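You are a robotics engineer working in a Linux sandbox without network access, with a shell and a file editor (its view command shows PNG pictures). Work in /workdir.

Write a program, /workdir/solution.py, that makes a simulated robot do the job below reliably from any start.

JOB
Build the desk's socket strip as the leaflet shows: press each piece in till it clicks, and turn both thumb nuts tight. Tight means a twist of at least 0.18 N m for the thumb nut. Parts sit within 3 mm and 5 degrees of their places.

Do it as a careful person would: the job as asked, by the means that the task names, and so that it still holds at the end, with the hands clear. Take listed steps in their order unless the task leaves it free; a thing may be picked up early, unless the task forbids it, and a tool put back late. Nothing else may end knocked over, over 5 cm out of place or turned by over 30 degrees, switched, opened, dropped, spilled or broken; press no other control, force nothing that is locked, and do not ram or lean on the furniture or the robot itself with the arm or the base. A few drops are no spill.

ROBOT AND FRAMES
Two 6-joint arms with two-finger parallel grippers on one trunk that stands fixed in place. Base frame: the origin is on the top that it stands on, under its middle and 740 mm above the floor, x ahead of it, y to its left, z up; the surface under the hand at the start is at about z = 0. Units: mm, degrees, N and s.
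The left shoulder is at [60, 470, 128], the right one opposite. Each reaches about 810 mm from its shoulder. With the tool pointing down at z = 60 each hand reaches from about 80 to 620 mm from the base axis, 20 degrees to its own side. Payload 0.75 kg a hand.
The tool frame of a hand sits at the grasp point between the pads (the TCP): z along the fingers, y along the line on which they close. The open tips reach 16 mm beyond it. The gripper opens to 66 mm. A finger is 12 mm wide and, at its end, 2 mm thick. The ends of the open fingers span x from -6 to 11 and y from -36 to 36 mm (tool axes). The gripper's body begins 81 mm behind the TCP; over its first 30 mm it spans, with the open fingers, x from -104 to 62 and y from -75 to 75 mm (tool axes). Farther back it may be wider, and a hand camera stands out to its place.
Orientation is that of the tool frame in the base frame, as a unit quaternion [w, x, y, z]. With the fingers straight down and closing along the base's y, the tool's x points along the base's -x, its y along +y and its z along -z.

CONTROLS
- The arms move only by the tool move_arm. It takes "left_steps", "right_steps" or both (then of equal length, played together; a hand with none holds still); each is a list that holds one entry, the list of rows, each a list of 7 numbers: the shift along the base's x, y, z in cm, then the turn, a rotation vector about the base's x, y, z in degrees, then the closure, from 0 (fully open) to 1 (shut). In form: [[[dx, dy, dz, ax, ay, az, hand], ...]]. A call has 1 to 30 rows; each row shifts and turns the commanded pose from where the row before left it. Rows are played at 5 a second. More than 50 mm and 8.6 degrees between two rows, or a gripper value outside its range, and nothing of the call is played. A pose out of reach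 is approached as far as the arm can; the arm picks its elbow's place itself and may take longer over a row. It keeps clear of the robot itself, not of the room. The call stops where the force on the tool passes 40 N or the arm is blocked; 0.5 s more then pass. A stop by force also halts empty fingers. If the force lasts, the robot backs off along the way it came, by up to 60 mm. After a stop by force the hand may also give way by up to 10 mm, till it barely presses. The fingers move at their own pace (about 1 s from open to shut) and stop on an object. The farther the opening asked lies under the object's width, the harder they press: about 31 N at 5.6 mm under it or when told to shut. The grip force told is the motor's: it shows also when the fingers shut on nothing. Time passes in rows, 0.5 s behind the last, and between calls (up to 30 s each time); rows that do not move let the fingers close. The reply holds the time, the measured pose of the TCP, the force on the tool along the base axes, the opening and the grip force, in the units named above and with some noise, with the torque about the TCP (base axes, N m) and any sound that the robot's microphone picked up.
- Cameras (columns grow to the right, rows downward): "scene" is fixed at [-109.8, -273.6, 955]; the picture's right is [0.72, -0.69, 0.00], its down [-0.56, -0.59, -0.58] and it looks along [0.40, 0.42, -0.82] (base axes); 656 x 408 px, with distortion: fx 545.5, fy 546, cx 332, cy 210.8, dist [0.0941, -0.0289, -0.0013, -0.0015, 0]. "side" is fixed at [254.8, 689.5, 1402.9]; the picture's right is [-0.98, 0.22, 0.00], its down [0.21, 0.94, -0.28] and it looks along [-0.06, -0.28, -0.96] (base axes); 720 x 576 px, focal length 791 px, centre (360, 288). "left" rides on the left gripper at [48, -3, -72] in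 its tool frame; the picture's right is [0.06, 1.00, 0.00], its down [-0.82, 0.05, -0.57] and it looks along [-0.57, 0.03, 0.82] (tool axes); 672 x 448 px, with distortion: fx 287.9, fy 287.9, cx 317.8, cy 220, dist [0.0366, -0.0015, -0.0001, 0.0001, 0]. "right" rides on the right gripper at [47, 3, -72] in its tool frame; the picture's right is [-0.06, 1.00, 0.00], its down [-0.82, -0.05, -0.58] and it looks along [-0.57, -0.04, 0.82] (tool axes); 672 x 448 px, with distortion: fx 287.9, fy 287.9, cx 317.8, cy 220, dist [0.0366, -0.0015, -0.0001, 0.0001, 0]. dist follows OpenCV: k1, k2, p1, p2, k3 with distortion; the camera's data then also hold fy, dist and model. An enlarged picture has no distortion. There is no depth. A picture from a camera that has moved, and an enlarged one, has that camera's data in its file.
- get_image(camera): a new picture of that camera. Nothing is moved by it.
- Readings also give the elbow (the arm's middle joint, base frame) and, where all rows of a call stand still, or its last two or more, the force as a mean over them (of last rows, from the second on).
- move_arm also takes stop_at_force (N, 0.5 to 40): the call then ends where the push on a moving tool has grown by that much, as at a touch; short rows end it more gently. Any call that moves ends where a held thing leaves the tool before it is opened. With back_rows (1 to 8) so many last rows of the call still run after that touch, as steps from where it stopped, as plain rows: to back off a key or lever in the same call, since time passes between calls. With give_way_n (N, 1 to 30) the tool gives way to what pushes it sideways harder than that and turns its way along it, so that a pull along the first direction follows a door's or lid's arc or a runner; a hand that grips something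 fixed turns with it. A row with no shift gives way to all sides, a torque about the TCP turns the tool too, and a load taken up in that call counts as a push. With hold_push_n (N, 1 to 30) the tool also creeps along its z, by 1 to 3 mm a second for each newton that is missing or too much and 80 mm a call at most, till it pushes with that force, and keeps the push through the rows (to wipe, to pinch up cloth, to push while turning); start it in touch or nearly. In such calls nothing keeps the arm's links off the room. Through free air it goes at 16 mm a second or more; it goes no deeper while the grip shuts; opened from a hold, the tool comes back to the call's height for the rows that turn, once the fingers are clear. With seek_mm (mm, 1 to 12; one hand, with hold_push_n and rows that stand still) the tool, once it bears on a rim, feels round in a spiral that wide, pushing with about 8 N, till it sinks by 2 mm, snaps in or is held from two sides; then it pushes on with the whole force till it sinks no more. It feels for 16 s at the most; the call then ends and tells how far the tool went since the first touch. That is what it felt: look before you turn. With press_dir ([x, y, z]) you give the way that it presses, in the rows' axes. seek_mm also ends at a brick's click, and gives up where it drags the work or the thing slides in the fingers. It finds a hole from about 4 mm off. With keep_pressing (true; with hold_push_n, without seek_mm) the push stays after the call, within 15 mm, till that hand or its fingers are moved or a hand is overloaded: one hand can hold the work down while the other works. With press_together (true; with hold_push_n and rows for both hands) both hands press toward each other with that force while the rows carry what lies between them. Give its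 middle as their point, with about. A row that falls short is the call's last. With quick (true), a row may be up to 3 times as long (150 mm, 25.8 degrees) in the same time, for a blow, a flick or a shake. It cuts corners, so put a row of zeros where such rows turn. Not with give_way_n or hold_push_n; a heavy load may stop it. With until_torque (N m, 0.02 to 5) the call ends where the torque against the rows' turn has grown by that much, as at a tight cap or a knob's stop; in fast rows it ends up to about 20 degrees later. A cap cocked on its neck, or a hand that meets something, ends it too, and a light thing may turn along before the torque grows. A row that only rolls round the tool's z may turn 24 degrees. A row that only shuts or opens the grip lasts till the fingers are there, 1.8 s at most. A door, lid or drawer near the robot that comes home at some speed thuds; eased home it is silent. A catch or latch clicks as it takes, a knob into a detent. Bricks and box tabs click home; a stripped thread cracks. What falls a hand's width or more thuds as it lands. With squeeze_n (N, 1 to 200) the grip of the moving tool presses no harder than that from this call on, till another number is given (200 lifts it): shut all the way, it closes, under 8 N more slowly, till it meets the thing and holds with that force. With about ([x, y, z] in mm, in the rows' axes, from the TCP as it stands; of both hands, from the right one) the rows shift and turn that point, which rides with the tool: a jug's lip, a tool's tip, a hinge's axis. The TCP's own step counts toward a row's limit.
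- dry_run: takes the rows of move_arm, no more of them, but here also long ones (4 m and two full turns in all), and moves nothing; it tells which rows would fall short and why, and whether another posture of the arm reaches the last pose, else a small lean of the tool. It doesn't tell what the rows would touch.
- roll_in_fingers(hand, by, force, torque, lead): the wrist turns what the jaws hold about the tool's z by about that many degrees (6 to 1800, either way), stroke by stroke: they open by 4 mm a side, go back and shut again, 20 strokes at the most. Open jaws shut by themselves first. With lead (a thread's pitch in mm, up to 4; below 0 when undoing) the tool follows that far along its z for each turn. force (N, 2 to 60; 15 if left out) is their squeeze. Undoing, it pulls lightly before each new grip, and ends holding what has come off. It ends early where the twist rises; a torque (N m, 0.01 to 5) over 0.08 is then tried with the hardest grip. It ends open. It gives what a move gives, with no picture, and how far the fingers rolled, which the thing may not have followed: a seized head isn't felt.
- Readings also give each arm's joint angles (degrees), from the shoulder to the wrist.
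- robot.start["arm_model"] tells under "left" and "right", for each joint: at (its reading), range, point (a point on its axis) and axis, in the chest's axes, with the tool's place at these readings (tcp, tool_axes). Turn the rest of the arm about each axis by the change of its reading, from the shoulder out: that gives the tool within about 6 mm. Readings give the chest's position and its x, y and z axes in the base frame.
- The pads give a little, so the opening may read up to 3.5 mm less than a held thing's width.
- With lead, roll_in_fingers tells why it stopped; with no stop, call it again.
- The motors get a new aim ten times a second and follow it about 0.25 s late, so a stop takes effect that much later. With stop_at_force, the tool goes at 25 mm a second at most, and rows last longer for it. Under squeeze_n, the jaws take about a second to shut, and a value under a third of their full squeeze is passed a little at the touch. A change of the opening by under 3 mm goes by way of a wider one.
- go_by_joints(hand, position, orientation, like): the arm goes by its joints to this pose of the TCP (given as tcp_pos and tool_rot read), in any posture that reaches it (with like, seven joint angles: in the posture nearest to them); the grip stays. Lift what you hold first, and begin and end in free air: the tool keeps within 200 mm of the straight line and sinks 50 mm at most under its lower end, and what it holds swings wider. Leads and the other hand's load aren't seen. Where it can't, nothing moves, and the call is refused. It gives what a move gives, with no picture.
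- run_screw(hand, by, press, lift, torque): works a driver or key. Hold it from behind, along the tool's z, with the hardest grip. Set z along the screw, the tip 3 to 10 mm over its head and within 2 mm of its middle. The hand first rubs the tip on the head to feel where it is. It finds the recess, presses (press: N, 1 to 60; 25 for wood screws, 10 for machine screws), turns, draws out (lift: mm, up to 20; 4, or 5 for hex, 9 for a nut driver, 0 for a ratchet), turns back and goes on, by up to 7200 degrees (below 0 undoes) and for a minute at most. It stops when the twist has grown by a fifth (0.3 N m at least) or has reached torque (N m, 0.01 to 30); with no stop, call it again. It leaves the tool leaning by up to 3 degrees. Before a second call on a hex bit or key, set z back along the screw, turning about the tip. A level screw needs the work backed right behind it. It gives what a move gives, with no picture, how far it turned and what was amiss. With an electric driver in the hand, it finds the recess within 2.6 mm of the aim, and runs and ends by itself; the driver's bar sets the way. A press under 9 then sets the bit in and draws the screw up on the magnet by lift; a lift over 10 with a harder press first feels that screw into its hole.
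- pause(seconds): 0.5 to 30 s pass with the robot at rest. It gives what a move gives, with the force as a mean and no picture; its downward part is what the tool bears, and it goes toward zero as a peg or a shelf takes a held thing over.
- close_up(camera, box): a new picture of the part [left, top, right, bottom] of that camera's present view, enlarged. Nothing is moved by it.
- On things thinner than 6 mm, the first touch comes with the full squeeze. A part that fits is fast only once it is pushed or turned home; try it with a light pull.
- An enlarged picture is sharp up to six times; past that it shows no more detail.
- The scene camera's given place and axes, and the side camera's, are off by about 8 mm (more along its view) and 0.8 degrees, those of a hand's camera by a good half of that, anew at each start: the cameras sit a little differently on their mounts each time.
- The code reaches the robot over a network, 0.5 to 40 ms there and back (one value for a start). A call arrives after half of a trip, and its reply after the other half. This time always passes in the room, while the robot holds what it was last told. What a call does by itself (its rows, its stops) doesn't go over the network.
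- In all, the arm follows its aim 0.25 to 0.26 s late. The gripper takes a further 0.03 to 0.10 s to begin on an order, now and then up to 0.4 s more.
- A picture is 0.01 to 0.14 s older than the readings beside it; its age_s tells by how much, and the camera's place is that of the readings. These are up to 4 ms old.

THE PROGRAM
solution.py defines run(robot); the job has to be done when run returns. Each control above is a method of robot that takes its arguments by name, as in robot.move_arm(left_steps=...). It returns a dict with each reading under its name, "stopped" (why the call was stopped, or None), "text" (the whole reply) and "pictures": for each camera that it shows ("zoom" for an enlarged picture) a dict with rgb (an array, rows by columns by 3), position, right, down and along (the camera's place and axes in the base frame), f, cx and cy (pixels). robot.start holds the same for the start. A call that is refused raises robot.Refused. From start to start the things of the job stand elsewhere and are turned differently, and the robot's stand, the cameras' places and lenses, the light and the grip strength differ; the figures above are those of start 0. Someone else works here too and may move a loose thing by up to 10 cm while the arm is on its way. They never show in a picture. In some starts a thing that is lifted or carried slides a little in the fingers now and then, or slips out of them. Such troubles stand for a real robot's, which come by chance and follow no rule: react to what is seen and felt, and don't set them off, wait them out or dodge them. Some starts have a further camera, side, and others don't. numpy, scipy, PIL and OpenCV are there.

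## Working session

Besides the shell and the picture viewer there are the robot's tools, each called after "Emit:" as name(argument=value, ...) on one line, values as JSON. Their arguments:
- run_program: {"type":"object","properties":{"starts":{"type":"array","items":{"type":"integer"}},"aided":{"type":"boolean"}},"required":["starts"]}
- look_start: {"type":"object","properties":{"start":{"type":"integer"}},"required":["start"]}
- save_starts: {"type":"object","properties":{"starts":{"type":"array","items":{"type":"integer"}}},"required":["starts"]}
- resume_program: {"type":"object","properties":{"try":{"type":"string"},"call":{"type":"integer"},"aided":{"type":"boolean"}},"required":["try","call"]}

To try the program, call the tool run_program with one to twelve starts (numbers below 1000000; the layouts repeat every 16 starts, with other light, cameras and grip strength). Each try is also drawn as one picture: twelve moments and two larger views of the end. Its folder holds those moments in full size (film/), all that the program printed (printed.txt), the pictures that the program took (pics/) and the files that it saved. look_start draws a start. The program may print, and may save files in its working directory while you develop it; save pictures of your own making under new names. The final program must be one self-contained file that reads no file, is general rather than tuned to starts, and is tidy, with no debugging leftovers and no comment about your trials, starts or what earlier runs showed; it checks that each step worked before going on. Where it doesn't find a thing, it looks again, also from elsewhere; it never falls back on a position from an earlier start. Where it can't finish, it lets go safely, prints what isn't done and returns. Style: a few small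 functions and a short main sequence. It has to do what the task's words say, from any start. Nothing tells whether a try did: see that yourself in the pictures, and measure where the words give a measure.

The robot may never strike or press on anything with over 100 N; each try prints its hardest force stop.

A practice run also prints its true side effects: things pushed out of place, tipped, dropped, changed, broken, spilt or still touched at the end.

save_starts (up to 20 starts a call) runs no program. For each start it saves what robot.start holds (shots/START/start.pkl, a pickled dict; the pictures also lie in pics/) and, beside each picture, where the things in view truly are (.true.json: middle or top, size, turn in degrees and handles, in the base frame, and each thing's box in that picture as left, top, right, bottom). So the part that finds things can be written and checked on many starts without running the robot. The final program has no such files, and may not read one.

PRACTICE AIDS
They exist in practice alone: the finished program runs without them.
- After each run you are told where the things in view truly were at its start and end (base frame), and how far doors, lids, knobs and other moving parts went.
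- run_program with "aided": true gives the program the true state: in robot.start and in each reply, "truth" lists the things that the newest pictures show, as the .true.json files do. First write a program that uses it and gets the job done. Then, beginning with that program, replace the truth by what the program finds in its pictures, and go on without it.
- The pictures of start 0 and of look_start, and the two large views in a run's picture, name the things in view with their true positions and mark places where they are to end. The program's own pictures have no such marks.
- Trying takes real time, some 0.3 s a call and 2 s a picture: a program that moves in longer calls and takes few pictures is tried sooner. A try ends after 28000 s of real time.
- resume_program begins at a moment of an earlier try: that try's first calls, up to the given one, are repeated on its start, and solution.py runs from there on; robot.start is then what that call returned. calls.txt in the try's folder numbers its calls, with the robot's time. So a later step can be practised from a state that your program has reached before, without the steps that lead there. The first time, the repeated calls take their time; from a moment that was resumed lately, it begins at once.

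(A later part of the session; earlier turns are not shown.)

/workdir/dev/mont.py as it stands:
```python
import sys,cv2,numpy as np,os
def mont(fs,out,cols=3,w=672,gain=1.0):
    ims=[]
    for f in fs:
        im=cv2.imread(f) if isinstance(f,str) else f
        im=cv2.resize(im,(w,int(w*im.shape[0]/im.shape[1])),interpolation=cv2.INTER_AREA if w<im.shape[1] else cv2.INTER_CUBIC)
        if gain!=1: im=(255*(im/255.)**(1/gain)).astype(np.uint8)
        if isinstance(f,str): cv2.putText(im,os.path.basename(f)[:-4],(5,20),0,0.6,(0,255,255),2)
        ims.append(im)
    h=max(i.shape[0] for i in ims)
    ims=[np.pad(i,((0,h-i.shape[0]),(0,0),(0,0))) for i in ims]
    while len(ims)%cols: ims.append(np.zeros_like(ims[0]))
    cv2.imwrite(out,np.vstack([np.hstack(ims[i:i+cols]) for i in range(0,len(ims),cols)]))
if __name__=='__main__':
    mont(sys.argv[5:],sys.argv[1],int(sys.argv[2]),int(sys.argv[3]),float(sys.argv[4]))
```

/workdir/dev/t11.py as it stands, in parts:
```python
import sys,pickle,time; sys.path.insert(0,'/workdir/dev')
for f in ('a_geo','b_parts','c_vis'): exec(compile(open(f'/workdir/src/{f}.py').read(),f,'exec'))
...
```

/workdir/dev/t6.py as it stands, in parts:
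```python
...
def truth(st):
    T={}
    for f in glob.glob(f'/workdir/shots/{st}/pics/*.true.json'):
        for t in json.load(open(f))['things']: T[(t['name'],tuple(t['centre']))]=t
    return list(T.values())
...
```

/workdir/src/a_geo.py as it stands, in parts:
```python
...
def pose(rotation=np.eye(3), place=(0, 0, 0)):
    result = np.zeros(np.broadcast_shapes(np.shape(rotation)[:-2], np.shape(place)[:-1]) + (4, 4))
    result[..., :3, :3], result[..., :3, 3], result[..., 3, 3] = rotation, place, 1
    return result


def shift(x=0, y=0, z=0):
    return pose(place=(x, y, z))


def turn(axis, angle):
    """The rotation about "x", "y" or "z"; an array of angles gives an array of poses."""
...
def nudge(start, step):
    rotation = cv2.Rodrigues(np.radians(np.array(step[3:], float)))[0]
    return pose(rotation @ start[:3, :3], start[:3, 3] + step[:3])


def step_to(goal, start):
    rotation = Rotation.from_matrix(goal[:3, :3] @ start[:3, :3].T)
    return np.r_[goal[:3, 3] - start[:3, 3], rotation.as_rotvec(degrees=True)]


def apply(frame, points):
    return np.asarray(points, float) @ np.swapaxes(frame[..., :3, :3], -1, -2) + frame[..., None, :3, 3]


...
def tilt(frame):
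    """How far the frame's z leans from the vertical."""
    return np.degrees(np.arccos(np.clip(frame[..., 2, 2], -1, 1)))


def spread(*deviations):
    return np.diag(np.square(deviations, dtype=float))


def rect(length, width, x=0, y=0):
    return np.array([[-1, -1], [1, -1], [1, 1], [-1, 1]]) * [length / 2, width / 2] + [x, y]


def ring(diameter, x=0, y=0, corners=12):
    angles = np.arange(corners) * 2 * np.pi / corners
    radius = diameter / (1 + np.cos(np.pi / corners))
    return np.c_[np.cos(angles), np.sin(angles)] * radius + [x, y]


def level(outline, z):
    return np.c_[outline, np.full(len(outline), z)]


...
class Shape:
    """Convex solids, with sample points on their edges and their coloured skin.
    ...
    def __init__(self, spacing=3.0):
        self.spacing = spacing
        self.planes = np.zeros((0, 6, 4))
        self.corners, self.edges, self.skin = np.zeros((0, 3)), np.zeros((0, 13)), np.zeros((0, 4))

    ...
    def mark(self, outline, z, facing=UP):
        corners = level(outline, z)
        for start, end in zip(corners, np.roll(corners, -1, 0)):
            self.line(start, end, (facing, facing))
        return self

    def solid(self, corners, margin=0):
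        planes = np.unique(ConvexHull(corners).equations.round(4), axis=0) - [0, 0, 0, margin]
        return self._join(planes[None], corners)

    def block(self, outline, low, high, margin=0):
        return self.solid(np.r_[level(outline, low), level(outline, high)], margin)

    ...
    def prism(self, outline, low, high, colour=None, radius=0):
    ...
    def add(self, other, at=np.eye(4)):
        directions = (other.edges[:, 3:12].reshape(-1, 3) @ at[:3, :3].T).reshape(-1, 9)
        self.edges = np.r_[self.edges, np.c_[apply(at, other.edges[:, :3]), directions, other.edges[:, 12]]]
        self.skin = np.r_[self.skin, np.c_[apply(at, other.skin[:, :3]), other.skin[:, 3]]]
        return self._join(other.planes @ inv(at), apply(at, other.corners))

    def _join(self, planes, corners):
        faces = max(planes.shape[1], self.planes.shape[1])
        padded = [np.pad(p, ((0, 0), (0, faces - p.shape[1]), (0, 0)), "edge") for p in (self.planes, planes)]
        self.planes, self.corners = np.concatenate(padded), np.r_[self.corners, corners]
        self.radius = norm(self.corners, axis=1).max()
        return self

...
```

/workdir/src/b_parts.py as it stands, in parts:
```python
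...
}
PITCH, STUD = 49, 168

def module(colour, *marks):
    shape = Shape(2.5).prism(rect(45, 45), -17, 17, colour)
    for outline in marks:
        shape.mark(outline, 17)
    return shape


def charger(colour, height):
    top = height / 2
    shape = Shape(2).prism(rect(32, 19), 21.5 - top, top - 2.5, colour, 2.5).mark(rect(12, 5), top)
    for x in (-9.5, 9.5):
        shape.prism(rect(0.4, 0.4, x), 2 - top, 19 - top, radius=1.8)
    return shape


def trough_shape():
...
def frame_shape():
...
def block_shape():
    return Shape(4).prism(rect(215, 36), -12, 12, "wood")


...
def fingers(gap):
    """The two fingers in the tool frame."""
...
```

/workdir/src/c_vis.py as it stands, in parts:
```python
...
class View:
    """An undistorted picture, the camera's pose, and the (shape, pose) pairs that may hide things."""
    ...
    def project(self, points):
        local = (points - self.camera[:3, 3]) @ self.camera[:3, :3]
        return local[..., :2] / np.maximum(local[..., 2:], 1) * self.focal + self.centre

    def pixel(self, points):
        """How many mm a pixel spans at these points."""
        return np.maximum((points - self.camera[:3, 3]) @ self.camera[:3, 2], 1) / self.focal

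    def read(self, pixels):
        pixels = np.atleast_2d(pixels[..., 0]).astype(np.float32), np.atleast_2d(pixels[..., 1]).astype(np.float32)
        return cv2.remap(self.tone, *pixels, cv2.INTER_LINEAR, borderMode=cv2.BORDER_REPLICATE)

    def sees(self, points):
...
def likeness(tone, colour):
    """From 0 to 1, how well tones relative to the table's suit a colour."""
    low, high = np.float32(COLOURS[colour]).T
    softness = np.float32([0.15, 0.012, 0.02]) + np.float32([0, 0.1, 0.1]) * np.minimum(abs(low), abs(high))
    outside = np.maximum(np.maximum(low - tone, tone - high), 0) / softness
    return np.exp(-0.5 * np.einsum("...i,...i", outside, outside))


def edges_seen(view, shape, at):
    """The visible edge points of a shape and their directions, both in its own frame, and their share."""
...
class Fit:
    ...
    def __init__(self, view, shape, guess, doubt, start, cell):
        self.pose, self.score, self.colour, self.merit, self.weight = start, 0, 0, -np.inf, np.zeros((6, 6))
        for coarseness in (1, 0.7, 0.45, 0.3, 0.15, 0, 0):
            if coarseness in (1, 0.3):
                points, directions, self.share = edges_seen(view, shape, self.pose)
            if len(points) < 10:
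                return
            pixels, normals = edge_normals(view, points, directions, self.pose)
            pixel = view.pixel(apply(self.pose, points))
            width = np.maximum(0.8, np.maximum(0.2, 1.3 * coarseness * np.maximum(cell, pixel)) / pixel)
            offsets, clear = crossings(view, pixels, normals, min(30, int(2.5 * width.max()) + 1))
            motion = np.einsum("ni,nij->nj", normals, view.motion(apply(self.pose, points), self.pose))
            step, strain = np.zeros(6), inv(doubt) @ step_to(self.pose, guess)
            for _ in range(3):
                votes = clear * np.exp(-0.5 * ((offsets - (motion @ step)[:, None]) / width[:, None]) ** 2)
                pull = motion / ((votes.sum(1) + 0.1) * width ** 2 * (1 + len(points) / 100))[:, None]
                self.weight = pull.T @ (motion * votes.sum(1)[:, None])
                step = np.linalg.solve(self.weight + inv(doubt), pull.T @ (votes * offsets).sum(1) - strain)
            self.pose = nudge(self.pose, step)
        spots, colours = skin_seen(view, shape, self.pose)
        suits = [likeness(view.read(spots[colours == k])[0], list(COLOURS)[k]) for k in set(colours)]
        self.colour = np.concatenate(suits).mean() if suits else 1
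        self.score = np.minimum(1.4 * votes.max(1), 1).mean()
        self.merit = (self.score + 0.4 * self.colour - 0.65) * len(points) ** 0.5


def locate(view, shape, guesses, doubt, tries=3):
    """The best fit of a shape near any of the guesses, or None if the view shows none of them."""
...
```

View /workdir/v/a.png

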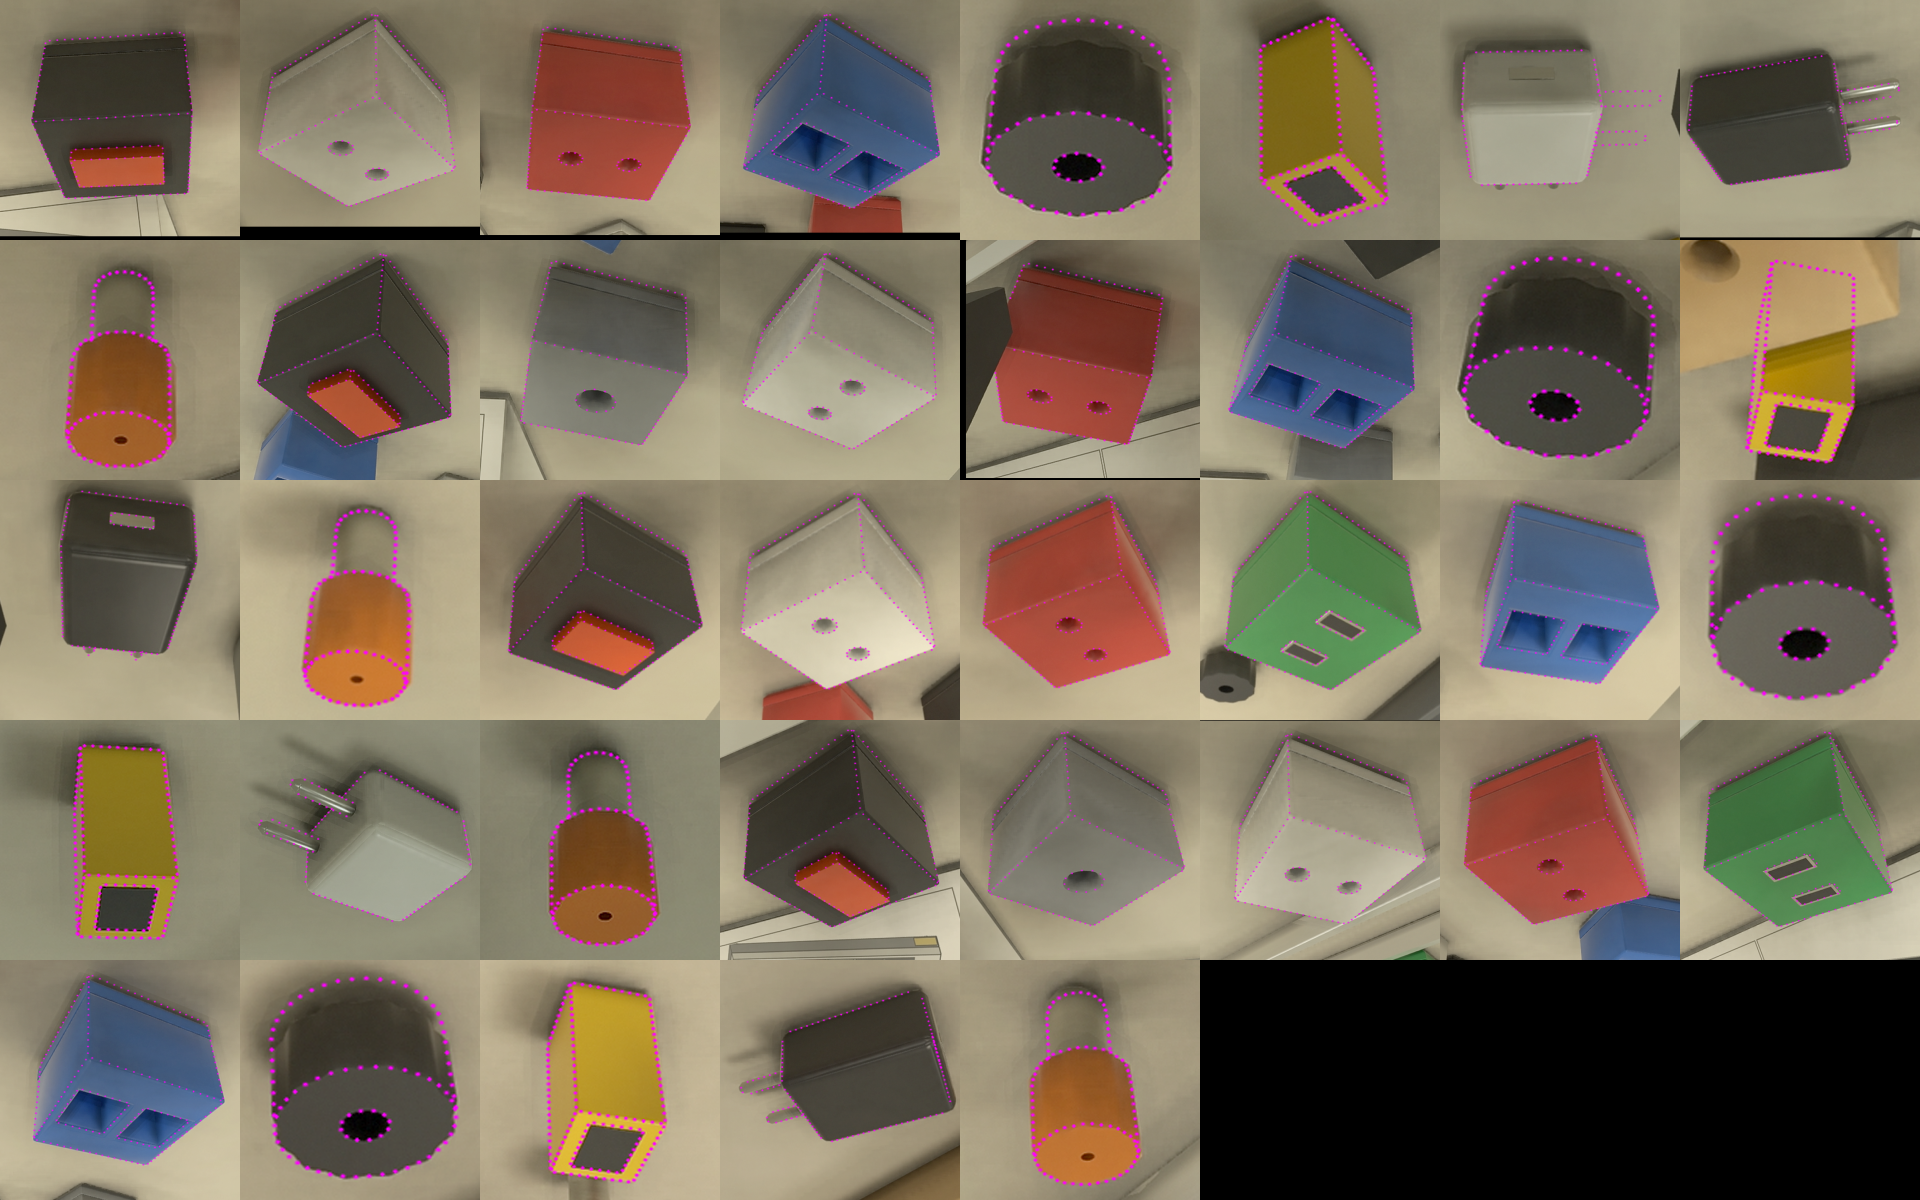

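```bash
cd /workdir/src && cat >> b_parts.py <<'E'


@lru_cache(None)
def hand_balls(gap):
    """Balls (x, y, z, radius) in the tool frame that cover the gripper: the body's first, then the fingers'."""
    balls = [(0, y, -100, 26) for y in range(-54, 55, 18)] + [(0, 0, z, 34) for z in (-135, -165, -200)]
    balls += [(52, 0, -84, 17), (40, 0, -108, 20), (-50, 0, -120, 26), (-86, -8, -118, 30), (-86, 8, -118, 30)]
    for back in (0, 3, 7, 12, 18, 25, 34, 44, 55, 68):
        wide = min(back, 55)
        for x in np.linspace(-0.7 - 0.44 * wide, 9.3 + 0.2 * wide, 4 + back // 16):
            for y in (gap / 2 + 0.14 * wide, gap / 2 + 1.5 + 0.44 * wide):
                balls += [(x, y, 16 - back, 0.04 * back), (x, -y, 16 - back, 0.04 * back)]
    return np.array(balls)


def furniture_shape():
    """Room to keep out of, from the middle of the wooden block: the leaflets, the spray kit, the wall."""
    shape = Shape().block(rect(280, 80, -10, -220), -12, 58).block(rect(290, 440, -35, -482), -12, 130)
    for right, left in ((38, 462), (-850, -425)):
        shape.solid(np.array([[x, y, z] for y in (right, left) for x, z in ((153, -12), (328, 258), (345, -12))]))
    return shape.block(rect(100, 2000, 490), -12, 900)


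def unknown_room():
    """Where anything may stand, as long as the table has not been looked at."""
    shape = Shape().block(rect(800, 1400, 350), 0, 150)
    return shape.solid(np.array([[x, y, z] for y in (-900, 700) for x, z in ((450, 0), (640, 290), (900, 290), (900, 0))]))


def robot_shape():
    shape = Shape().block(ring(104), 0, 32).block(ring(68), 0, 90)
    shape.solid(np.r_[level(ring(46), 85), level(ring(46, -150), 585)])
    for y in (-470, 470):
        shape.block(ring(200, 60, y), 0, 24).block(ring(130, 60, y), 0, 175)
    return shape


class Thing:
    """Something on the table. Its frame lies in its middle, with x along the trough once it is fitted."""

    def __init__(self, name, shape, colour, turns=2):
        self.name, self.shape, self.colour = name, shape, colour
        self.turns = turns  # how many turns about z leave it as it is
        self.rests = [np.eye(4)]  # how it can lie on the table, the usual way first
        self.pose, self.missing, self.sightings = None, True, 0

    def lying(self, rest, x=0, y=0):
        return shift(x, y, -apply(rest, self.shape.corners)[:, 2].min()) @ rest


class Part(Thing):
    """A piece to be fitted at `seats` in the trough's frame, which it meets `entry` mm higher up."""

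    def __init__(self, name, shape, colour, seats, entry, widths, holds, push, turns=2):
        super().__init__(name, shape, colour, turns)
        self.seats, self.entry, self.push = seats, entry, push
        self.rests += [turn("x", 90), turn("x", 180)] + [turn("y", 90)] * (turns == 2)
        across = [(angle, widths[angle // 90 % len(widths)]) for angle in range(0, 360, 90 if turns == 2 else 30)]
        grips = [(angle, width, rank, lean) for angle, width in across if width < 60
                 for rank in range(len(holds)) for lean in range(0, 360, 10)]
        self.grasps = np.array([shift(z=holds[rank]) @ turn("z", angle) @ turn("y", lean) @ pose(place=-PAD)
                                for angle, _, rank, lean in grips])
        self.widths, self.ranks = np.array(grips)[:, 1:3].T


def job_parts():
    """The pieces in the leaflet's order."""
    def pocket(number, z, x=0):
        return shift((number - 2.5) * PITCH + x, 0, z)

    holes = ring(7.7, -9.5), ring(7.7, 9.5)
    modules = [("black switch", module("black").prism(rect(16, 28), 17, 21, "orange")),
               ("grey fuse", module("grey", ring(13))),
               ("white socket", module("white", *holes)),
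               ("red socket", module("red", *holes)),
               ("green charging", module("green", rect(15, 7, 0, -9.25), rect(15, 7, 0, 9.25))),
               ("blue network", module("blue", rect(17, 19, -11), rect(17, 19, 11)))]
    parts = [Part(name + " module", shape, name.split()[0], [pocket(number, 11)], 16, [45], (8, 2), 25)
             for number, (name, shape) in enumerate(modules)]
    parts.append(Part("face frame", frame_shape(), "white", [shift(z=18)], 32, [58, 370], (1,), 25))
    nut = Shape(2).prism(ring(25.4, corners=20), -6, 8, "black").block(ring(14), -8, -6).mark(ring(7), 8)
    studs = [shift(x, 0, 34) for x in (-STUD, STUD)]
    parts += [Part("thumb nut", nut, "black", studs, 16, [26], (0,), 8, turns=12) for _ in studs]
    insert = Shape(1.5).prism(rect(15, 17), -15, 15, "yellow").mark(rect(9.3, 12.4), 15)
    ports = [pocket(5, 27, x) for x in (-11, 11)]
    parts += [Part("yellow network insert", insert, "yellow", ports, 16, [17, 15], (11,), 20) for _ in ports]
    carrier = Shape(1.5).prism(ring(15.6), 0, 15, "orange").prism(ring(10), -15, 0).mark(ring(2, corners=6), 15)
    parts.append(Part("orange fuse carrier", carrier, "orange", [pocket(1, 28)], 15, [16], (9,), 20, turns=12))
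    for number, colour, height in ((2, "white", 56), (3, "black", 66)):
        parts.append(Part(colour + " charger", charger(colour, height), colour, [pocket(number, 9 + height / 2)],
                          19, [24, 37], (height / 2 - 11, 9), 25))
        parts[-1].rests = [turn("x", 90), turn("y", 90), turn("x", 180)]
    return parts
E
sed -i 's/^PITCH, STUD = 49, 168/PITCH, STUD = 49, 168\nPAD = np.array([4.0, 0.0, 11.0])  # the middle of the pads in the tool frame/' b_parts.py
cat > d_arm.py <<'E'


# ---------------------------------------------------------------- the arms

class Trouble(Exception):
    """A step did not go as planned."""


class Arm:
    """One arm. `joints` are as the motors tell them; tool poses are the true ones, as far as known."""

    LIMITS = np.array([[-150, -80, 10, -165, 16, -168], [150, 78, 160, 165, 120, 168]])
    # What the readings may be off by: per joint, per joint and load, and from posture to posture.
    DOUBT = spread(1.5, 1.5, 1.5, 3, 3, 2, 0.01, 1, 2, 2, 2, 0.01, 1.2, 1.2, 1.2, 0.5, 0.5, 0.3)

    def __init__(self, robot, side):
        self.robot, self.side = robot, side
        model = robot.start["arm_model"][side]
        points = np.array([model["point"][1], model["point"][3], model["point"][5], model["tcp"]])
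        self.shoulder = points[0] + robot.start["chest position"]
        self.links = norm(np.diff(points, axis=0), axis=1)
        self.errors, self.play = np.zeros(18), np.zeros(6)
        self.closure, self.held, self.grasp = 0.0, None, None
        self.mount, self.table_tone = np.eye(4), None
        self.take(robot.start)
        self.last_look = self.joints
        self.lens = View(robot.start["pictures"][side], self.camera_in_tool(robot.start["pictures"][side]))

    def chain(self, joints):
        """The frames of the six joints; the last one is the tool's."""
        frames = [pose(place=self.shoulder)]
        lengths = 0, 0, self.links[0], self.links[1], 0, self.links[2]
        for axis, length, angle in zip("zyyzyz", lengths, np.moveaxis(joints, -1, 0)):
            frames.append(frames[-1] @ shift(z=length) @ turn(axis, angle))
        return frames[1:]

    def solve(self, tool):
        """The joint angles for a tool pose, or for an array of them."""
        upper, fore, hand = self.links
        x, y, z = np.moveaxis(tool[..., :3, 3] - hand * tool[..., :3, 2] - self.shoulder, -1, 0)
        elbow = np.arccos(np.clip((x * x + y * y + z * z - upper ** 2 - fore ** 2) / (2 * upper * fore), -1, 1))
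        lean = np.arctan2(np.hypot(x, y), z) - np.arctan2(fore * np.sin(elbow), upper + fore * np.cos(elbow))
        base = np.arctan2(y, x)
        rest = turn("y", -np.degrees(lean + elbow)) @ turn("z", -np.degrees(base)) @ tool
        wrist = (np.arctan2(rest[..., 1, 2], rest[..., 0, 2]), np.radians(tilt(rest)),
                 np.arctan2(rest[..., 2, 1], -rest[..., 2, 0]))
        return np.degrees(np.stack([base, lean, elbow, *wrist], -1))

    def effects(self, joints):
        """How each of the errors moves the tool in this posture."""
        frames = np.array(self.chain(joints))
        axes, origins = frames[range(6), :3, [2, 1, 1, 2, 1, 2]], frames[:, :3, 3]
        moves = np.c_[np.radians(np.cross(axes, origins[5] - origins)), axes].T
        loads = np.cross(axes, apply(frames[5], [0, 0, -120]) - origins)[:, 2] / 300
        return np.c_[moves, moves * loads, np.eye(6)]

    def tool_at(self, joints):
        return nudge(self.chain(joints)[5], self.effects(joints) @ self.errors)

    def joints_for(self, tool):
        joints = self.solve(tool)
        for _ in range(3):
            joints = self.solve(nudge(tool, -self.effects(joints) @ self.errors))
        return joints

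    @property
    def tool(self):
        return self.tool_at(self.joints)

    def take(self, reply):
        """Takes in the readings of a reply."""
        w, x, y, z = reply[self.side + "_tool_rot"]
        self.reading = pose(Rotation.from_quat([x, y, z, w]).as_matrix(), reply[self.side + "_tcp_pos"])
        self.joints, self.gap = self.solve(self.reading), reply[self.side + "_finger_gap"]
        return reply

    def camera_in_tool(self, picture):
        axes = Rotation.from_matrix(np.c_[picture["right"], picture["down"], picture["along"]]).as_matrix()
        return self.mount @ inv(self.reading) @ pose(axes, picture["position"])

    def photograph(self, points=None):
        """A picture enlarged on these points of the tool frame, and the camera's pose in that frame."""
        corner, size = np.zeros(2), self.lens.size
        if points is not None:
            pixels = self.lens.project(points).clip(0, size)
            size = size * np.clip((np.ptp(pixels, axis=0) / size).max(), 0.2, 1)
            corner = ((pixels.min(0) + pixels.max(0) - size) / 2).clip(0, self.lens.size - size)
        reply = self.robot.close_up(camera=self.side, box=[int(n) for n in (*corner, *(corner + size))])
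        return reply["pictures"]["zoom"], self.camera_in_tool(reply["pictures"]["zoom"])

    def find_mount(self):
        """Works out from the open fingers in the picture where the camera really sits."""
        view = View(*self.photograph())
        guesses = [pose(place=view.camera[:3, 2] * depth) for depth in range(-15, 16, 3)]
        fit = locate(view, fingers(66), guesses, spread(6, 6, 6, 0.2, 0.2, 0.2))
        if fit and fit.score > 0.8:
            self.mount, self.lens.camera = inv(fit.pose), inv(fit.pose) @ self.lens.camera
        return bool(fit and fit.score > 0.8)

    def send(self, steps, **options):
        rows = [[*(step[:3] / 10).tolist(), *step[3:].tolist(), self.closure] for step in steps]
        return self.take(self.robot.move_arm(**{self.side + "_steps": [rows]}, **options))

    def aim(self, joints):
        """The pose to ask for, so that the joints come to rest at these angles despite their friction."""
        out = 0.0028 * norm(self.chain(joints)[4][:2, 3] - self.shoulder[:2])
        return self.chain(joints + self.play * [0.15, out, 0.28, 0.28, 0.2, 0.15] - [0, out, 0, 0, 0, 0])[5]

    def follow(self, path, **options):
        """Moves through a list of postures, one a row. Raises Trouble if the arm is stopped."""
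        steps, last, aim = [], self.joints, self.aim(self.joints)
        for joints in path:
            self.play = np.clip(self.play + (joints - last) / 0.02, -1, 1)
            last, before, aim = joints, aim, self.aim(joints)
            step = step_to(aim, before)
            pieces = int(max(norm(step[:3]) / 49, norm(step[3:]) / 8.5)) + 1
            steps += [step / pieces] * pieces
        steps.append(np.zeros(6))
        for first in range(0, len(steps), 30):
            reply = self.send(steps[first:first + 30], **options)
            if reply["stopped"]:
                self.play = np.zeros(6)
                raise Trouble(f"the {self.side} arm was stopped: {reply['stopped']}")

    def glide(self, *goals, pace=12, **options):
        """Moves the tool in straight lines, `pace` mm a row."""
        path, start = [], self.tool
        for goal in goals:
            step = step_to(goal, start)
            count = int(max(norm(step[:3]) / pace, norm(step[3:]) / 5)) + 1
            path += [self.joints_for(nudge(start, step * (k + 1) / count)) for k in range(count)]
            start = goal
        if (abs(np.diff([self.joints] + path, axis=0)) > 40).any():
            raise Trouble(f"the {self.side} wrist cannot follow")
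        self.follow(path, **options)

    def grip(self, gap):
        self.closure = float(np.clip(1 - gap / 66, 0, 1))
        self.send([np.zeros(6)] * 2)

    def ease(self, tools):
        """How awkward tool poses are for this arm; infinite where it cannot take them."""
        joints = self.solve(tools) - self.errors[:6]
        margin = np.minimum(joints - self.LIMITS[0], self.LIMITS[1] - joints)
        body = hand_balls(66)[:15]
        lowest = (tools[..., 2, :3] @ body[:, :3].T + tools[..., 2, 3:] - body[:, 3]).min(-1)
        cost = 3 * np.exp(-abs(margin) / 10).sum(-1) + ((180 - tilt(tools)) / 25) ** 2 + 6 * np.exp(-abs(lowest) / 8)
        return np.where((margin.min(-1) > 0) & (lowest > 4), cost, np.inf)
E
cat > e_scene.py <<'E'


# ---------------------------------------------------------------- where everything is

FLAT = spread(30, 30, 0.2, 0.1, 0.1, 20)  # the doubt about a thing newly seen on the table
STIRRED = spread(4, 4, 0, 0, 0, 3)  # how far a thing may have gone since it was last seen
TABLE = np.stack(np.meshgrid(np.arange(0, 720, 3.0), np.arange(-360, 660, 3.0)), -1)


def convincing(fit):
    return fit is not None and fit.score > 0.45 and fit.colour > 0.45 and fit.score + 0.4 * fit.colour > 0.8


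class Scene:
    """The things and both arms' errors, kept together in one Kalman filter that the pictures feed."""

    def __init__(self, robot):
        self.arms = [Arm(robot, "left"), Arm(robot, "right")]
        self.trough, self.block = Thing("trough", trough_shape(), "slate"), Thing("block", block_shape(), "wood")
        self.parts = job_parts()
        self.things = [self.block, self.trough] + self.parts
        self.fixtures = [(robot_shape(), np.eye(4))]
        self.unknown = [(unknown_room(), np.eye(4))]
        self.slots = {arm: slice(18 * k, 18 * k + 18) for k, arm in enumerate(self.arms)}
        self.slots.update({thing: slice(36 + 6 * k, 42 + 6 * k) for k, thing in enumerate(self.things)})
        self.doubt = np.zeros((36 + 6 * len(self.things),) * 2)
        for arm in self.arms:
            self.doubt[self.slots[arm], self.slots[arm]] = Arm.DOUBT

    def obstacles(self, *but):
        return self.fixtures + [(thing.shape, thing.pose) for thing in self.things
                                if thing.pose is not None and thing not in but]

    def put(self, thing, at, doubt=FLAT):
        """Starts anew with where a thing is."""
        slot = self.slots[thing]
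        self.doubt[slot], self.doubt[:, slot] = 0, 0
        self.doubt[slot, slot], thing.pose, thing.missing = doubt, at, False

    def snap(self, arm, points=None):
        """A view from the arm's camera, enlarged on the given points."""
        picture, camera = arm.photograph(None if points is None else apply(inv(arm.tool), points))
        kept = np.ones(len(self.doubt))
        slack = np.arange(12, 18) + self.slots[arm].start
        kept[slack] = np.exp(-0.05 - norm(arm.joints - arm.last_look) / 40)
        self.doubt *= np.outer(kept, kept)
        self.doubt[slack, slack] += (1 - kept[slack] ** 2) * np.diag(Arm.DOUBT)[12:]
        arm.errors[12:] *= kept[slack]
        arm.last_look = arm.joints
        view = View(picture, camera)
        view.arm, view.in_tool = arm, camera
        if arm.table_tone is None:
            self.face(view, None)
            grid = level(TABLE[::5, ::5].reshape(-1, 2), 0)
            arm.table_tone = np.median(view.read(view.project(grid[view.sees(grid)]))[0], axis=0)
        view.tone -= arm.table_tone
        return view

    def face(self, view, thing):
        """Brings the view's camera up to date, and lists what may hide the thing from it."""
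        arm, tool = view.arm, view.arm.tool
        view.camera = tool @ view.in_tool
        view.blockers = self.obstacles(thing) + [(fingers(round(arm.gap) - 1), tool)]
        if arm.held and arm.held is not thing:
            view.blockers.append((arm.held.shape, tool @ inv(arm.grasp)))

    def relation(self, arm, place):
        """How the filter's numbers move a thing at this place, as the arm's camera sees it."""
        carry = np.eye(6)
        carry[:3, 3:] = np.radians(np.cross(np.eye(3), place - arm.tool[:3, 3])).T
        relation = np.zeros((6, len(self.doubt)))
        relation[:, self.slots[arm]] = -carry @ arm.effects(arm.joints)
        return relation

    def learn(self, arm, thing, fit, doubt):
        """Takes in a fit that was made with the prior `doubt`."""
        slot, relation = self.slots[thing], self.relation(arm, thing.pose[:3, 3])
        relation[:, slot] = np.eye(6)
        seen = step_to(fit.pose, thing.pose)
        evidence = (fit.weight + inv(doubt)) @ seen
        for moved in (0.003, 1):
            self.doubt[slot, slot] += moved * STIRRED
            prior = relation @ self.doubt @ relation.T
            posterior = inv(fit.weight + inv(prior))
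            if evidence @ (seen - posterior @ evidence) < 12:
                break
        gain = self.doubt @ relation.T @ inv(prior)
        change = gain @ posterior @ evidence
        self.doubt -= gain @ (prior - posterior) @ gain.T
        self.doubt = (self.doubt + self.doubt.T) / 2
        for each in self.arms:
            each.errors += change[self.slots[each]]
        for each in self.things:
            if each.pose is not None:
                each.pose = nudge(each.pose, change[self.slots[each]])
        thing.sightings += 1

    def track(self, view, thing):
        """Looks for a thing where it was. Tells whether it is there, or None if the view cannot show it."""
        self.face(view, thing)
        points, _, share = edges_seen(view, thing.shape, thing.pose)
        if share < (0.12 if thing.shape.radius > 100 else 0.6) or view.pixel(apply(thing.pose, points)).mean() > 1.8:
            return None
        relation = self.relation(view.arm, thing.pose[:3, 3])
        relation[:, self.slots[thing]] = np.eye(6)
        doubt = relation @ self.doubt @ relation.T + STIRRED
        span = min(2 * doubt[5, 5] ** 0.5, 12) * (thing.turns <= 2)
        angles = np.linspace(-span, span, 2 * int(span * thing.shape.radius / 300) + 1 + 2 * (span > 0))
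        if thing.turns <= 2 and thing.shape.radius < 100:
            angles = np.r_[angles, 90, [180, 270] * (int(tilt(thing.pose)) in range(45, 135))]
        guesses = [nudge(thing.pose, [0, 0, 0, 0, 0, angle]) for angle in sorted(angles, key=abs)]
        fit = locate(view, thing.shape, guesses, doubt)
        if not convincing(fit):
            thing.missing = thing.missing or share > 0.8
            return False
        if norm(step_to(fit.guess, thing.pose)) > 45:
            self.put(thing, fit.guess)
        thing.missing = False
        self.learn(view.arm, thing, fit, doubt)
        return True

    def likely_places(self, view, thing):
        """Places and turns where the view has a patch of the thing's colour and size, best first."""
        size = np.ptp(apply(thing.rests[0], thing.shape.corners), axis=0)
        grid = level(TABLE.reshape(-1, 2), min(size[2] / 2, 15))
        pixels = view.project(grid).reshape(TABLE.shape)
        suits = likeness(view.read(pixels), thing.colour) * ((pixels > 0) & (pixels < view.size)).all(2)
        for shape, at in view.blockers:
            for corners in shape.pieces if shape.radius > 400 else [shape.corners]:
                outline = view.onto(apply(at, corners), grid[0, 2])
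                cv2.fillConvexPoly(suits, cv2.convexHull(np.int32((outline - TABLE[0, 0]) / 3)), 0)
        half = int(norm(size[:2]) / 6) + 6
        offsets = np.stack(np.meshgrid(*[3.0 * np.arange(-half, half + 1)] * 2), -1)
        best, turns = np.zeros_like(suits), np.zeros_like(suits)
        for angle in range(0, 180, 4 if size[0] > 100 else 180):
            beyond = (abs(offsets @ turn("z", angle)[:2, :2]) - size[:2] / 2).max(2)
            inside, around = beyond < 0, (beyond > 6) & (beyond < 15)
            response = cv2.filter2D(suits, -1, inside / inside.sum() - 0.8 * around / around.sum())
            turns[response > best], best = angle, np.maximum(best, response)
        for _ in range(3):
            _, value, _, (column, row) = cv2.minMaxLoc(best)
            if value > 0.2:
                yield (*TABLE[row, column], turns[row, column])
            cv2.circle(best, (column, row), half, 0, -1)

    def search(self, view, thing, tumbled=False):
        """Looks all over the view for a thing, and tells whether it was found."""
        self.face(view, thing)
        found = []
        for x, y, angle in self.likely_places(view, thing):
            relation = self.relation(view.arm, np.array([x, y, 0]))
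            doubt = relation @ self.doubt @ relation.T + spread(7, 7, 0.2, 0.1, 0.1, 5)
            for rest in thing.rests if tumbled else thing.rests[:1]:
                angles = np.arange(0, 360 / (1 if 45 < tilt(rest) < 135 else thing.turns), 7.5)
                if thing.shape.radius > 100:
                    angles = angle + np.arange(-4, 5, 2)
                fit = locate(view, thing.shape, shift(x, y) @ turn("z", angles) @ thing.lying(rest), doubt)
                if convincing(fit) and fit.share > 0.55:
                    found.append((fit, doubt))
        if found:
            fit, doubt = max(found, key=lambda item: item[0].merit)
            self.put(thing, fit.guess)
            thing.sightings = 0
            self.learn(view.arm, thing, fit, doubt)
        return bool(found)

    def scan(self, view):
        """Checks every thing in a view, and looks there for those that are missing."""
        for thing in self.things:
            if thing.pose is not None:
                self.track(view, thing)
            if thing.missing and thing is not view.arm.held:
                self.search(view, thing)
E
python3 - <<'E'
s=open('/workdir/src/a_geo.py').read()
s=s.replace("""        self.planes = np.zeros((0, 6, 4))
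""","""        self.pieces, self.planes = [], np.zeros((0, 6, 4))
""")
s=s.replace("return self._join(planes[None], corners)","return self._join(planes[None], [corners])")
s=s.replace("return self._join(other.planes @ inv(at), apply(at, other.corners))","return self._join(other.planes @ inv(at), [apply(at, piece) for piece in other.pieces])")
s=s.replace("def _join(self, planes, corners):","def _join(self, planes, pieces):")
s=s.replace("""        self.planes, self.corners = np.concatenate(padded), np.r_[self.corners, corners]
""","""        self.planes, self.pieces = np.concatenate(padded), self.pieces + pieces
        self.corners = np.concatenate(self.pieces)
""")
s=s.replace("self.corners, self.edges, self.skin = np.zeros((0, 3)), np.zeros((0, 13)), np.zeros((0, 4))","self.edges, self.skin = np.zeros((0, 13)), np.zeros((0, 4))")
open('/workdir/src/a_geo.py','w').write(s)
s=open('/workdir/src/c_vis.py').read()
s=s.replace("""    def read(self, pixels):""","""    def onto(self, points, z):
        \"\"\"Where the rays through these points meet the level z, as x and y.\"\"\"
        eye = self.camera[:3, 3]
        return eye[:2] + (points - eye)[:, :2] * (eye[2] - z) / np.maximum(eye[2] - points[:, 2:], 10)

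    def read(self, pixels):""")
s=s.replace("""        self.pose, self.score, self.colour, self.merit, self.weight = start, 0, 0, -np.inf, np.zeros((6, 6))
""","""        self.guess, self.pose, self.score, self.colour, self.merit = guess, start, 0, 0, -np.inf
""")
open('/workdir/src/c_vis.py','w').write(s)
s=open('/workdir/src/e_scene.py').read()
s=s.replace("for corners in shape.pieces if shape.radius > 400 else [shape.corners]:","for corners in shape.pieces:")
open('/workdir/src/e_scene.py','w').write(s)
E
cat > /workdir/dev/load.py <<'E'
import os; os.environ.setdefault('OMP_NUM_THREADS','1'); os.environ.setdefault('OPENBLAS_NUM_THREADS','1')
import glob,sys,pickle,time,json; sys.path.insert(0,'/workdir/dev')
for f in sorted(glob.glob('/workdir/src/[a-y]_*.py')): exec(compile(open(f).read(),f,'exec'))
from mont import mont
np.set_printoptions(suppress=True,linewidth=200,precision=2)
cv2.setNumThreads(1)
def truth(st):
    T={}
    for f in glob.glob(f'/workdir/shots/{st}/pics/*.true.json'):
        for t in json.load(open(f))['things']: T[(t['name'],tuple(t['centre']))]=t
    return list(T.values())
def draw(view,rgb,items,gain=1.4,im=None,col=(255,0,255)):
    if im is None: im=(255*(rgb[:,:,::-1]/255.)**(1/gain)).astype(np.uint8).copy()
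    for sh,T in items:
        for u in view.project(apply(T,edges_seen(view,sh,T)[0])): cv2.circle(im,tuple((u*16).astype(int)),9,col,-1,cv2.LINE_AA,4)
    return im
def versus(thing,tr):
    c=[t for t in tr if thing.name in t['name']]
    if thing.pose is None or not c: return None
    t=min(c,key=lambda t:norm(thing.pose[:3,3]-t['centre'])); d=thing.pose[:3,3]-t['centre']; d[2]+=16*(thing.name=='trough')+2*('switch' in thing.name)
    return np.r_[d,(np.degrees(np.arctan2(thing.pose[1,0],thing.pose[0,0]))-t['yaw']+90)%180-90 if thing.turns<3 else 0]
E
cat > /workdir/dev/t12.py <<'E'
from load import *
class Fake:
    def close_up(s,camera,box): return {'pictures':{'zoom':s.pic}}
st=int(sys.argv[1]); D=pickle.load(open(f'/workdir/runs/005_start{st}/log.pkl','rb')); rb=Fake(); rb.start=pickle.load(open(f'/workdir/shots/{st}/start.pkl','rb'))
sc=Scene(rb); tr=truth(st); ims=[]; done=set()
for k,(h,r,p,_,_) in enumerate(D['log']):
    if k%3: continue
    arm=sc.arms[h=='right']; arm.take(r); rb.pic=p; t0=time.time()
    if h not in done: print(arm.find_mount(),arm.mount[:3,3]); done.add(h)
    v=sc.snap(arm); n0={t:t.sightings for t in sc.things}; sc.scan(v)
    if sc.block.pose is not None and len(sc.fixtures)<2: sc.fixtures.append((furniture_shape(),pose(place=sc.block.pose[:3,3])))
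    print(k,h,f'{time.time()-t0:.1f}s',' '.join(f"{t.name.split()[0][:3]}{t.name.split()[-1][:1]}{'?'*t.missing}:"+('-' if versus(t,tr) is None else f'{norm(versus(t,tr)[:3]):.0f}/{versus(t,tr)[3]:.0f}') for t in sc.things))
    im=None
    for t in sc.things:
        if t.pose is not None: sc.face(v,t); im=draw(v,p['rgb'],[(t.shape,t.pose)],im=im,col=(0,0,255) if t.missing else (255,0,255) if t.sightings!=n0[t] else (255,255,0))
    if im is not None: ims.append(im)
for a in sc.arms: print(a.errors)
print(sc.block.pose[:3,3])
mont(ims,'/workdir/v/a.png',3,660)
E
cd /workdir; rm -f v/a.png; python3 dev/t12.py 4
```

```text
True [-0.46  4.05  4.68]
0 left 5.7s blob?:- trot:36/-1 blam?:- grem?:- whim?:- redm?:- grem?:- blum?:- facf?:- thun:406/0 thun:374/0 yeli:19/-4 yeli?:- orac?:- whic?:- blac:24/0Traceback (most recent call last):
  File "/workdir/dev/t12.py", line 12, in <module>
    print(k,h,f'{time.time()-t0:.1f}s',' '.join(f"{t.name.split()[0][:3]}{t.name.split()[-1][:1]}{'?'*t.missing}:"+('-' if versus(t,tr) is None else f'{norm(versus(t,tr)[:3]):.0f}/{versus(t,tr)[3]:.0f}') for t in sc.things))
                                       ~~~~~~~~^^^^^^^^^^^^^^^^^^^^^^^^^^^^^^^^^^^^^^^^^^^^^^^^^^^^^^^^^^^^^^^^^^^^^^^^^^^^^^^^^^^^^^^^^^^^^^^^^^^^^^^^^^^^^^^^^^^^^^^^^^^^^^^^^^^^^^^^^^^^^^^^^^^^^^^^^^^^^^^^^^^^^^^^^^^^^^^^
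  File "/workdir/dev/t12.py", line 12, in <genexpr>
    print(k,h,f'{time.time()-t0:.1f}s',' '.join(f"{t.name.split()[0][:3]}{t.name.split()[-1][:1]}{'?'*t.missing}:"+('-' if versus(t,tr) is None else f'{norm(versus(t,tr)[:3]):.0f}/{versus(t,tr)[3]:.0f}') for t in sc.things))
                                                                                                  ~~~^~~~~~~~~~
TypeError: can't multiply sequence by non-int of type 'numpy.bool'
```

```bash
cd /workdir; sed -i "s/thing.missing = thing.missing or share > 0.8/thing.missing = thing.missing or bool(share > 0.8)/" src/e_scene.py; rm -f v/a.png; python3 dev/t12.py 4
```

```text
True [-0.46  4.05  4.68]
0 left 7.1s blob?:- trot:36/-1 blam?:- grem?:- whim?:- redm?:- grem?:- blum?:- facf?:- thun:406/0 thun:374/0 yeli:19/-4 yeli?:- orac?:- whic?:- blac:24/0
3 left 5.2s blob:- trot:31/-2 blam?:- grem?:- whim?:- redm?:- grem?:- blum?:- facf:14/-2 thun:404/0 thun:372/0 yeli?:17/-5 yeli?:- orac?:- whic?:- blac:22/-2
6 left 3.0s blob:- trot:33/-2 blam?:- grem?:- whim?:- redm:3/-3 grem?:- blum?:- facf:5/-5 thun:400/0 thun:369/0 yeli:13/-0 yeli?:- orac?:- whic:20/-3 blac:21/-1
9 left 1.5s blob:- trot:50/-2 blam?:- grem?:- whim?:- redm:5/-3 grem?:- blum?:- facf:10/-2 thun:401/0 thun:371/0 yeli:9/-6 yeli?:- orac?:- whic:20/-3 blac:20/-1
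12 left 2.3s blob:- trot:52/-2 blam?:- grem?:- whim?:- redm:10/-2 grem?:- blum?:- facf:10/-2 thun:399/0 thun:369/0 yeli:10/-1 yeli?:- orac?:- whic:15/-3 blac:18/-1
15 left 2.0s blob:- trot:52/-1 blam?:- grem?:- whim?:- redm:9/-2 grem:2/-2 blum?:- facf:8/-1 thun:397/0 thun:367/0 yeli:7/-5 yeli?:- orac?:- whic:13/-3 blac:16/-0
18 left 1.6s blob:- trot:53/-1 blam?:- grem:238/16 whim?:- redm:8/-2 grem:3/-1 blum?:- facf:8/-1 thun:395/0 thun:365/0 yeli:7/-2 yeli?:- orac?:- whic:12/-3 blac:15/-0
21 left 1.1s blob:- trot:54/-1 blam?:- grem:237/16 whim?:- redm:8/-3 grem:2/-1 blum?:- facf:7/-2 thun:394/0 thun:365/0 yeli:6/1 yeli?:- orac?:- whic:13/-3 blac:15/-0
24 left 1.9s blob:- trot:52/-2 blam?:- grem:236/16 whim?:- redm:6/-3 grem:1/-1 blum?:- facf:5/-2 thun:393/0 thun:364/0 yeli:6/-3 yeli?:- orac?:- whic:11/-3 blac:14/-0
True [ 2.   -0.81 -2.98]
27 right 4.4s blob:- trot:50/-1 blam?:- grem:233/17 whim:80/-83 redm:5/-2 grem:2/-1 blum:15/2 facf?:2/-2 thun:383/0 thun:354/0 yeli:4/2 yeli?:- orac?:- whic:7/-2 blac:7/1
30 right 2.1s blob:- trot:46/0 blam?:- grem:230/18 whim:70/-82 redm:4/-2 grem:4/0 blum:23/3 facf?:8/-1 thun:373/0 thun:344/0 yeli:10/-81 yeli?:- orac?:- whic:11/-1 blac:6/2
33 right 2.0s blob:- trot:46/-0 blam?:- grem:230/18 whim:69/-82 redm:5/-3 grem:5/0 blum:24/3 facf?:8/-1 thun:373/0 thun:344/0 yeli:9/-81 yeli?:- orac?:- whic:10/-1 blac:5/2
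[ 1.76 -0.57  0.33 -1.98  1.47  1.    0.   -0.74  1.07  0.48 -0.19 -0.   -1.05 -1.08  1.6   0.19  0.17 -0.37]
[ 1.56 -0.03  0.72 -3.46 -5.25  0.51  0.   -0.34 -0.17 -0.12 -0.83  0.    0.23  1.1  -3.48  0.32 -0.27  0.  ]
[304.09 -68.45  12.66]
```

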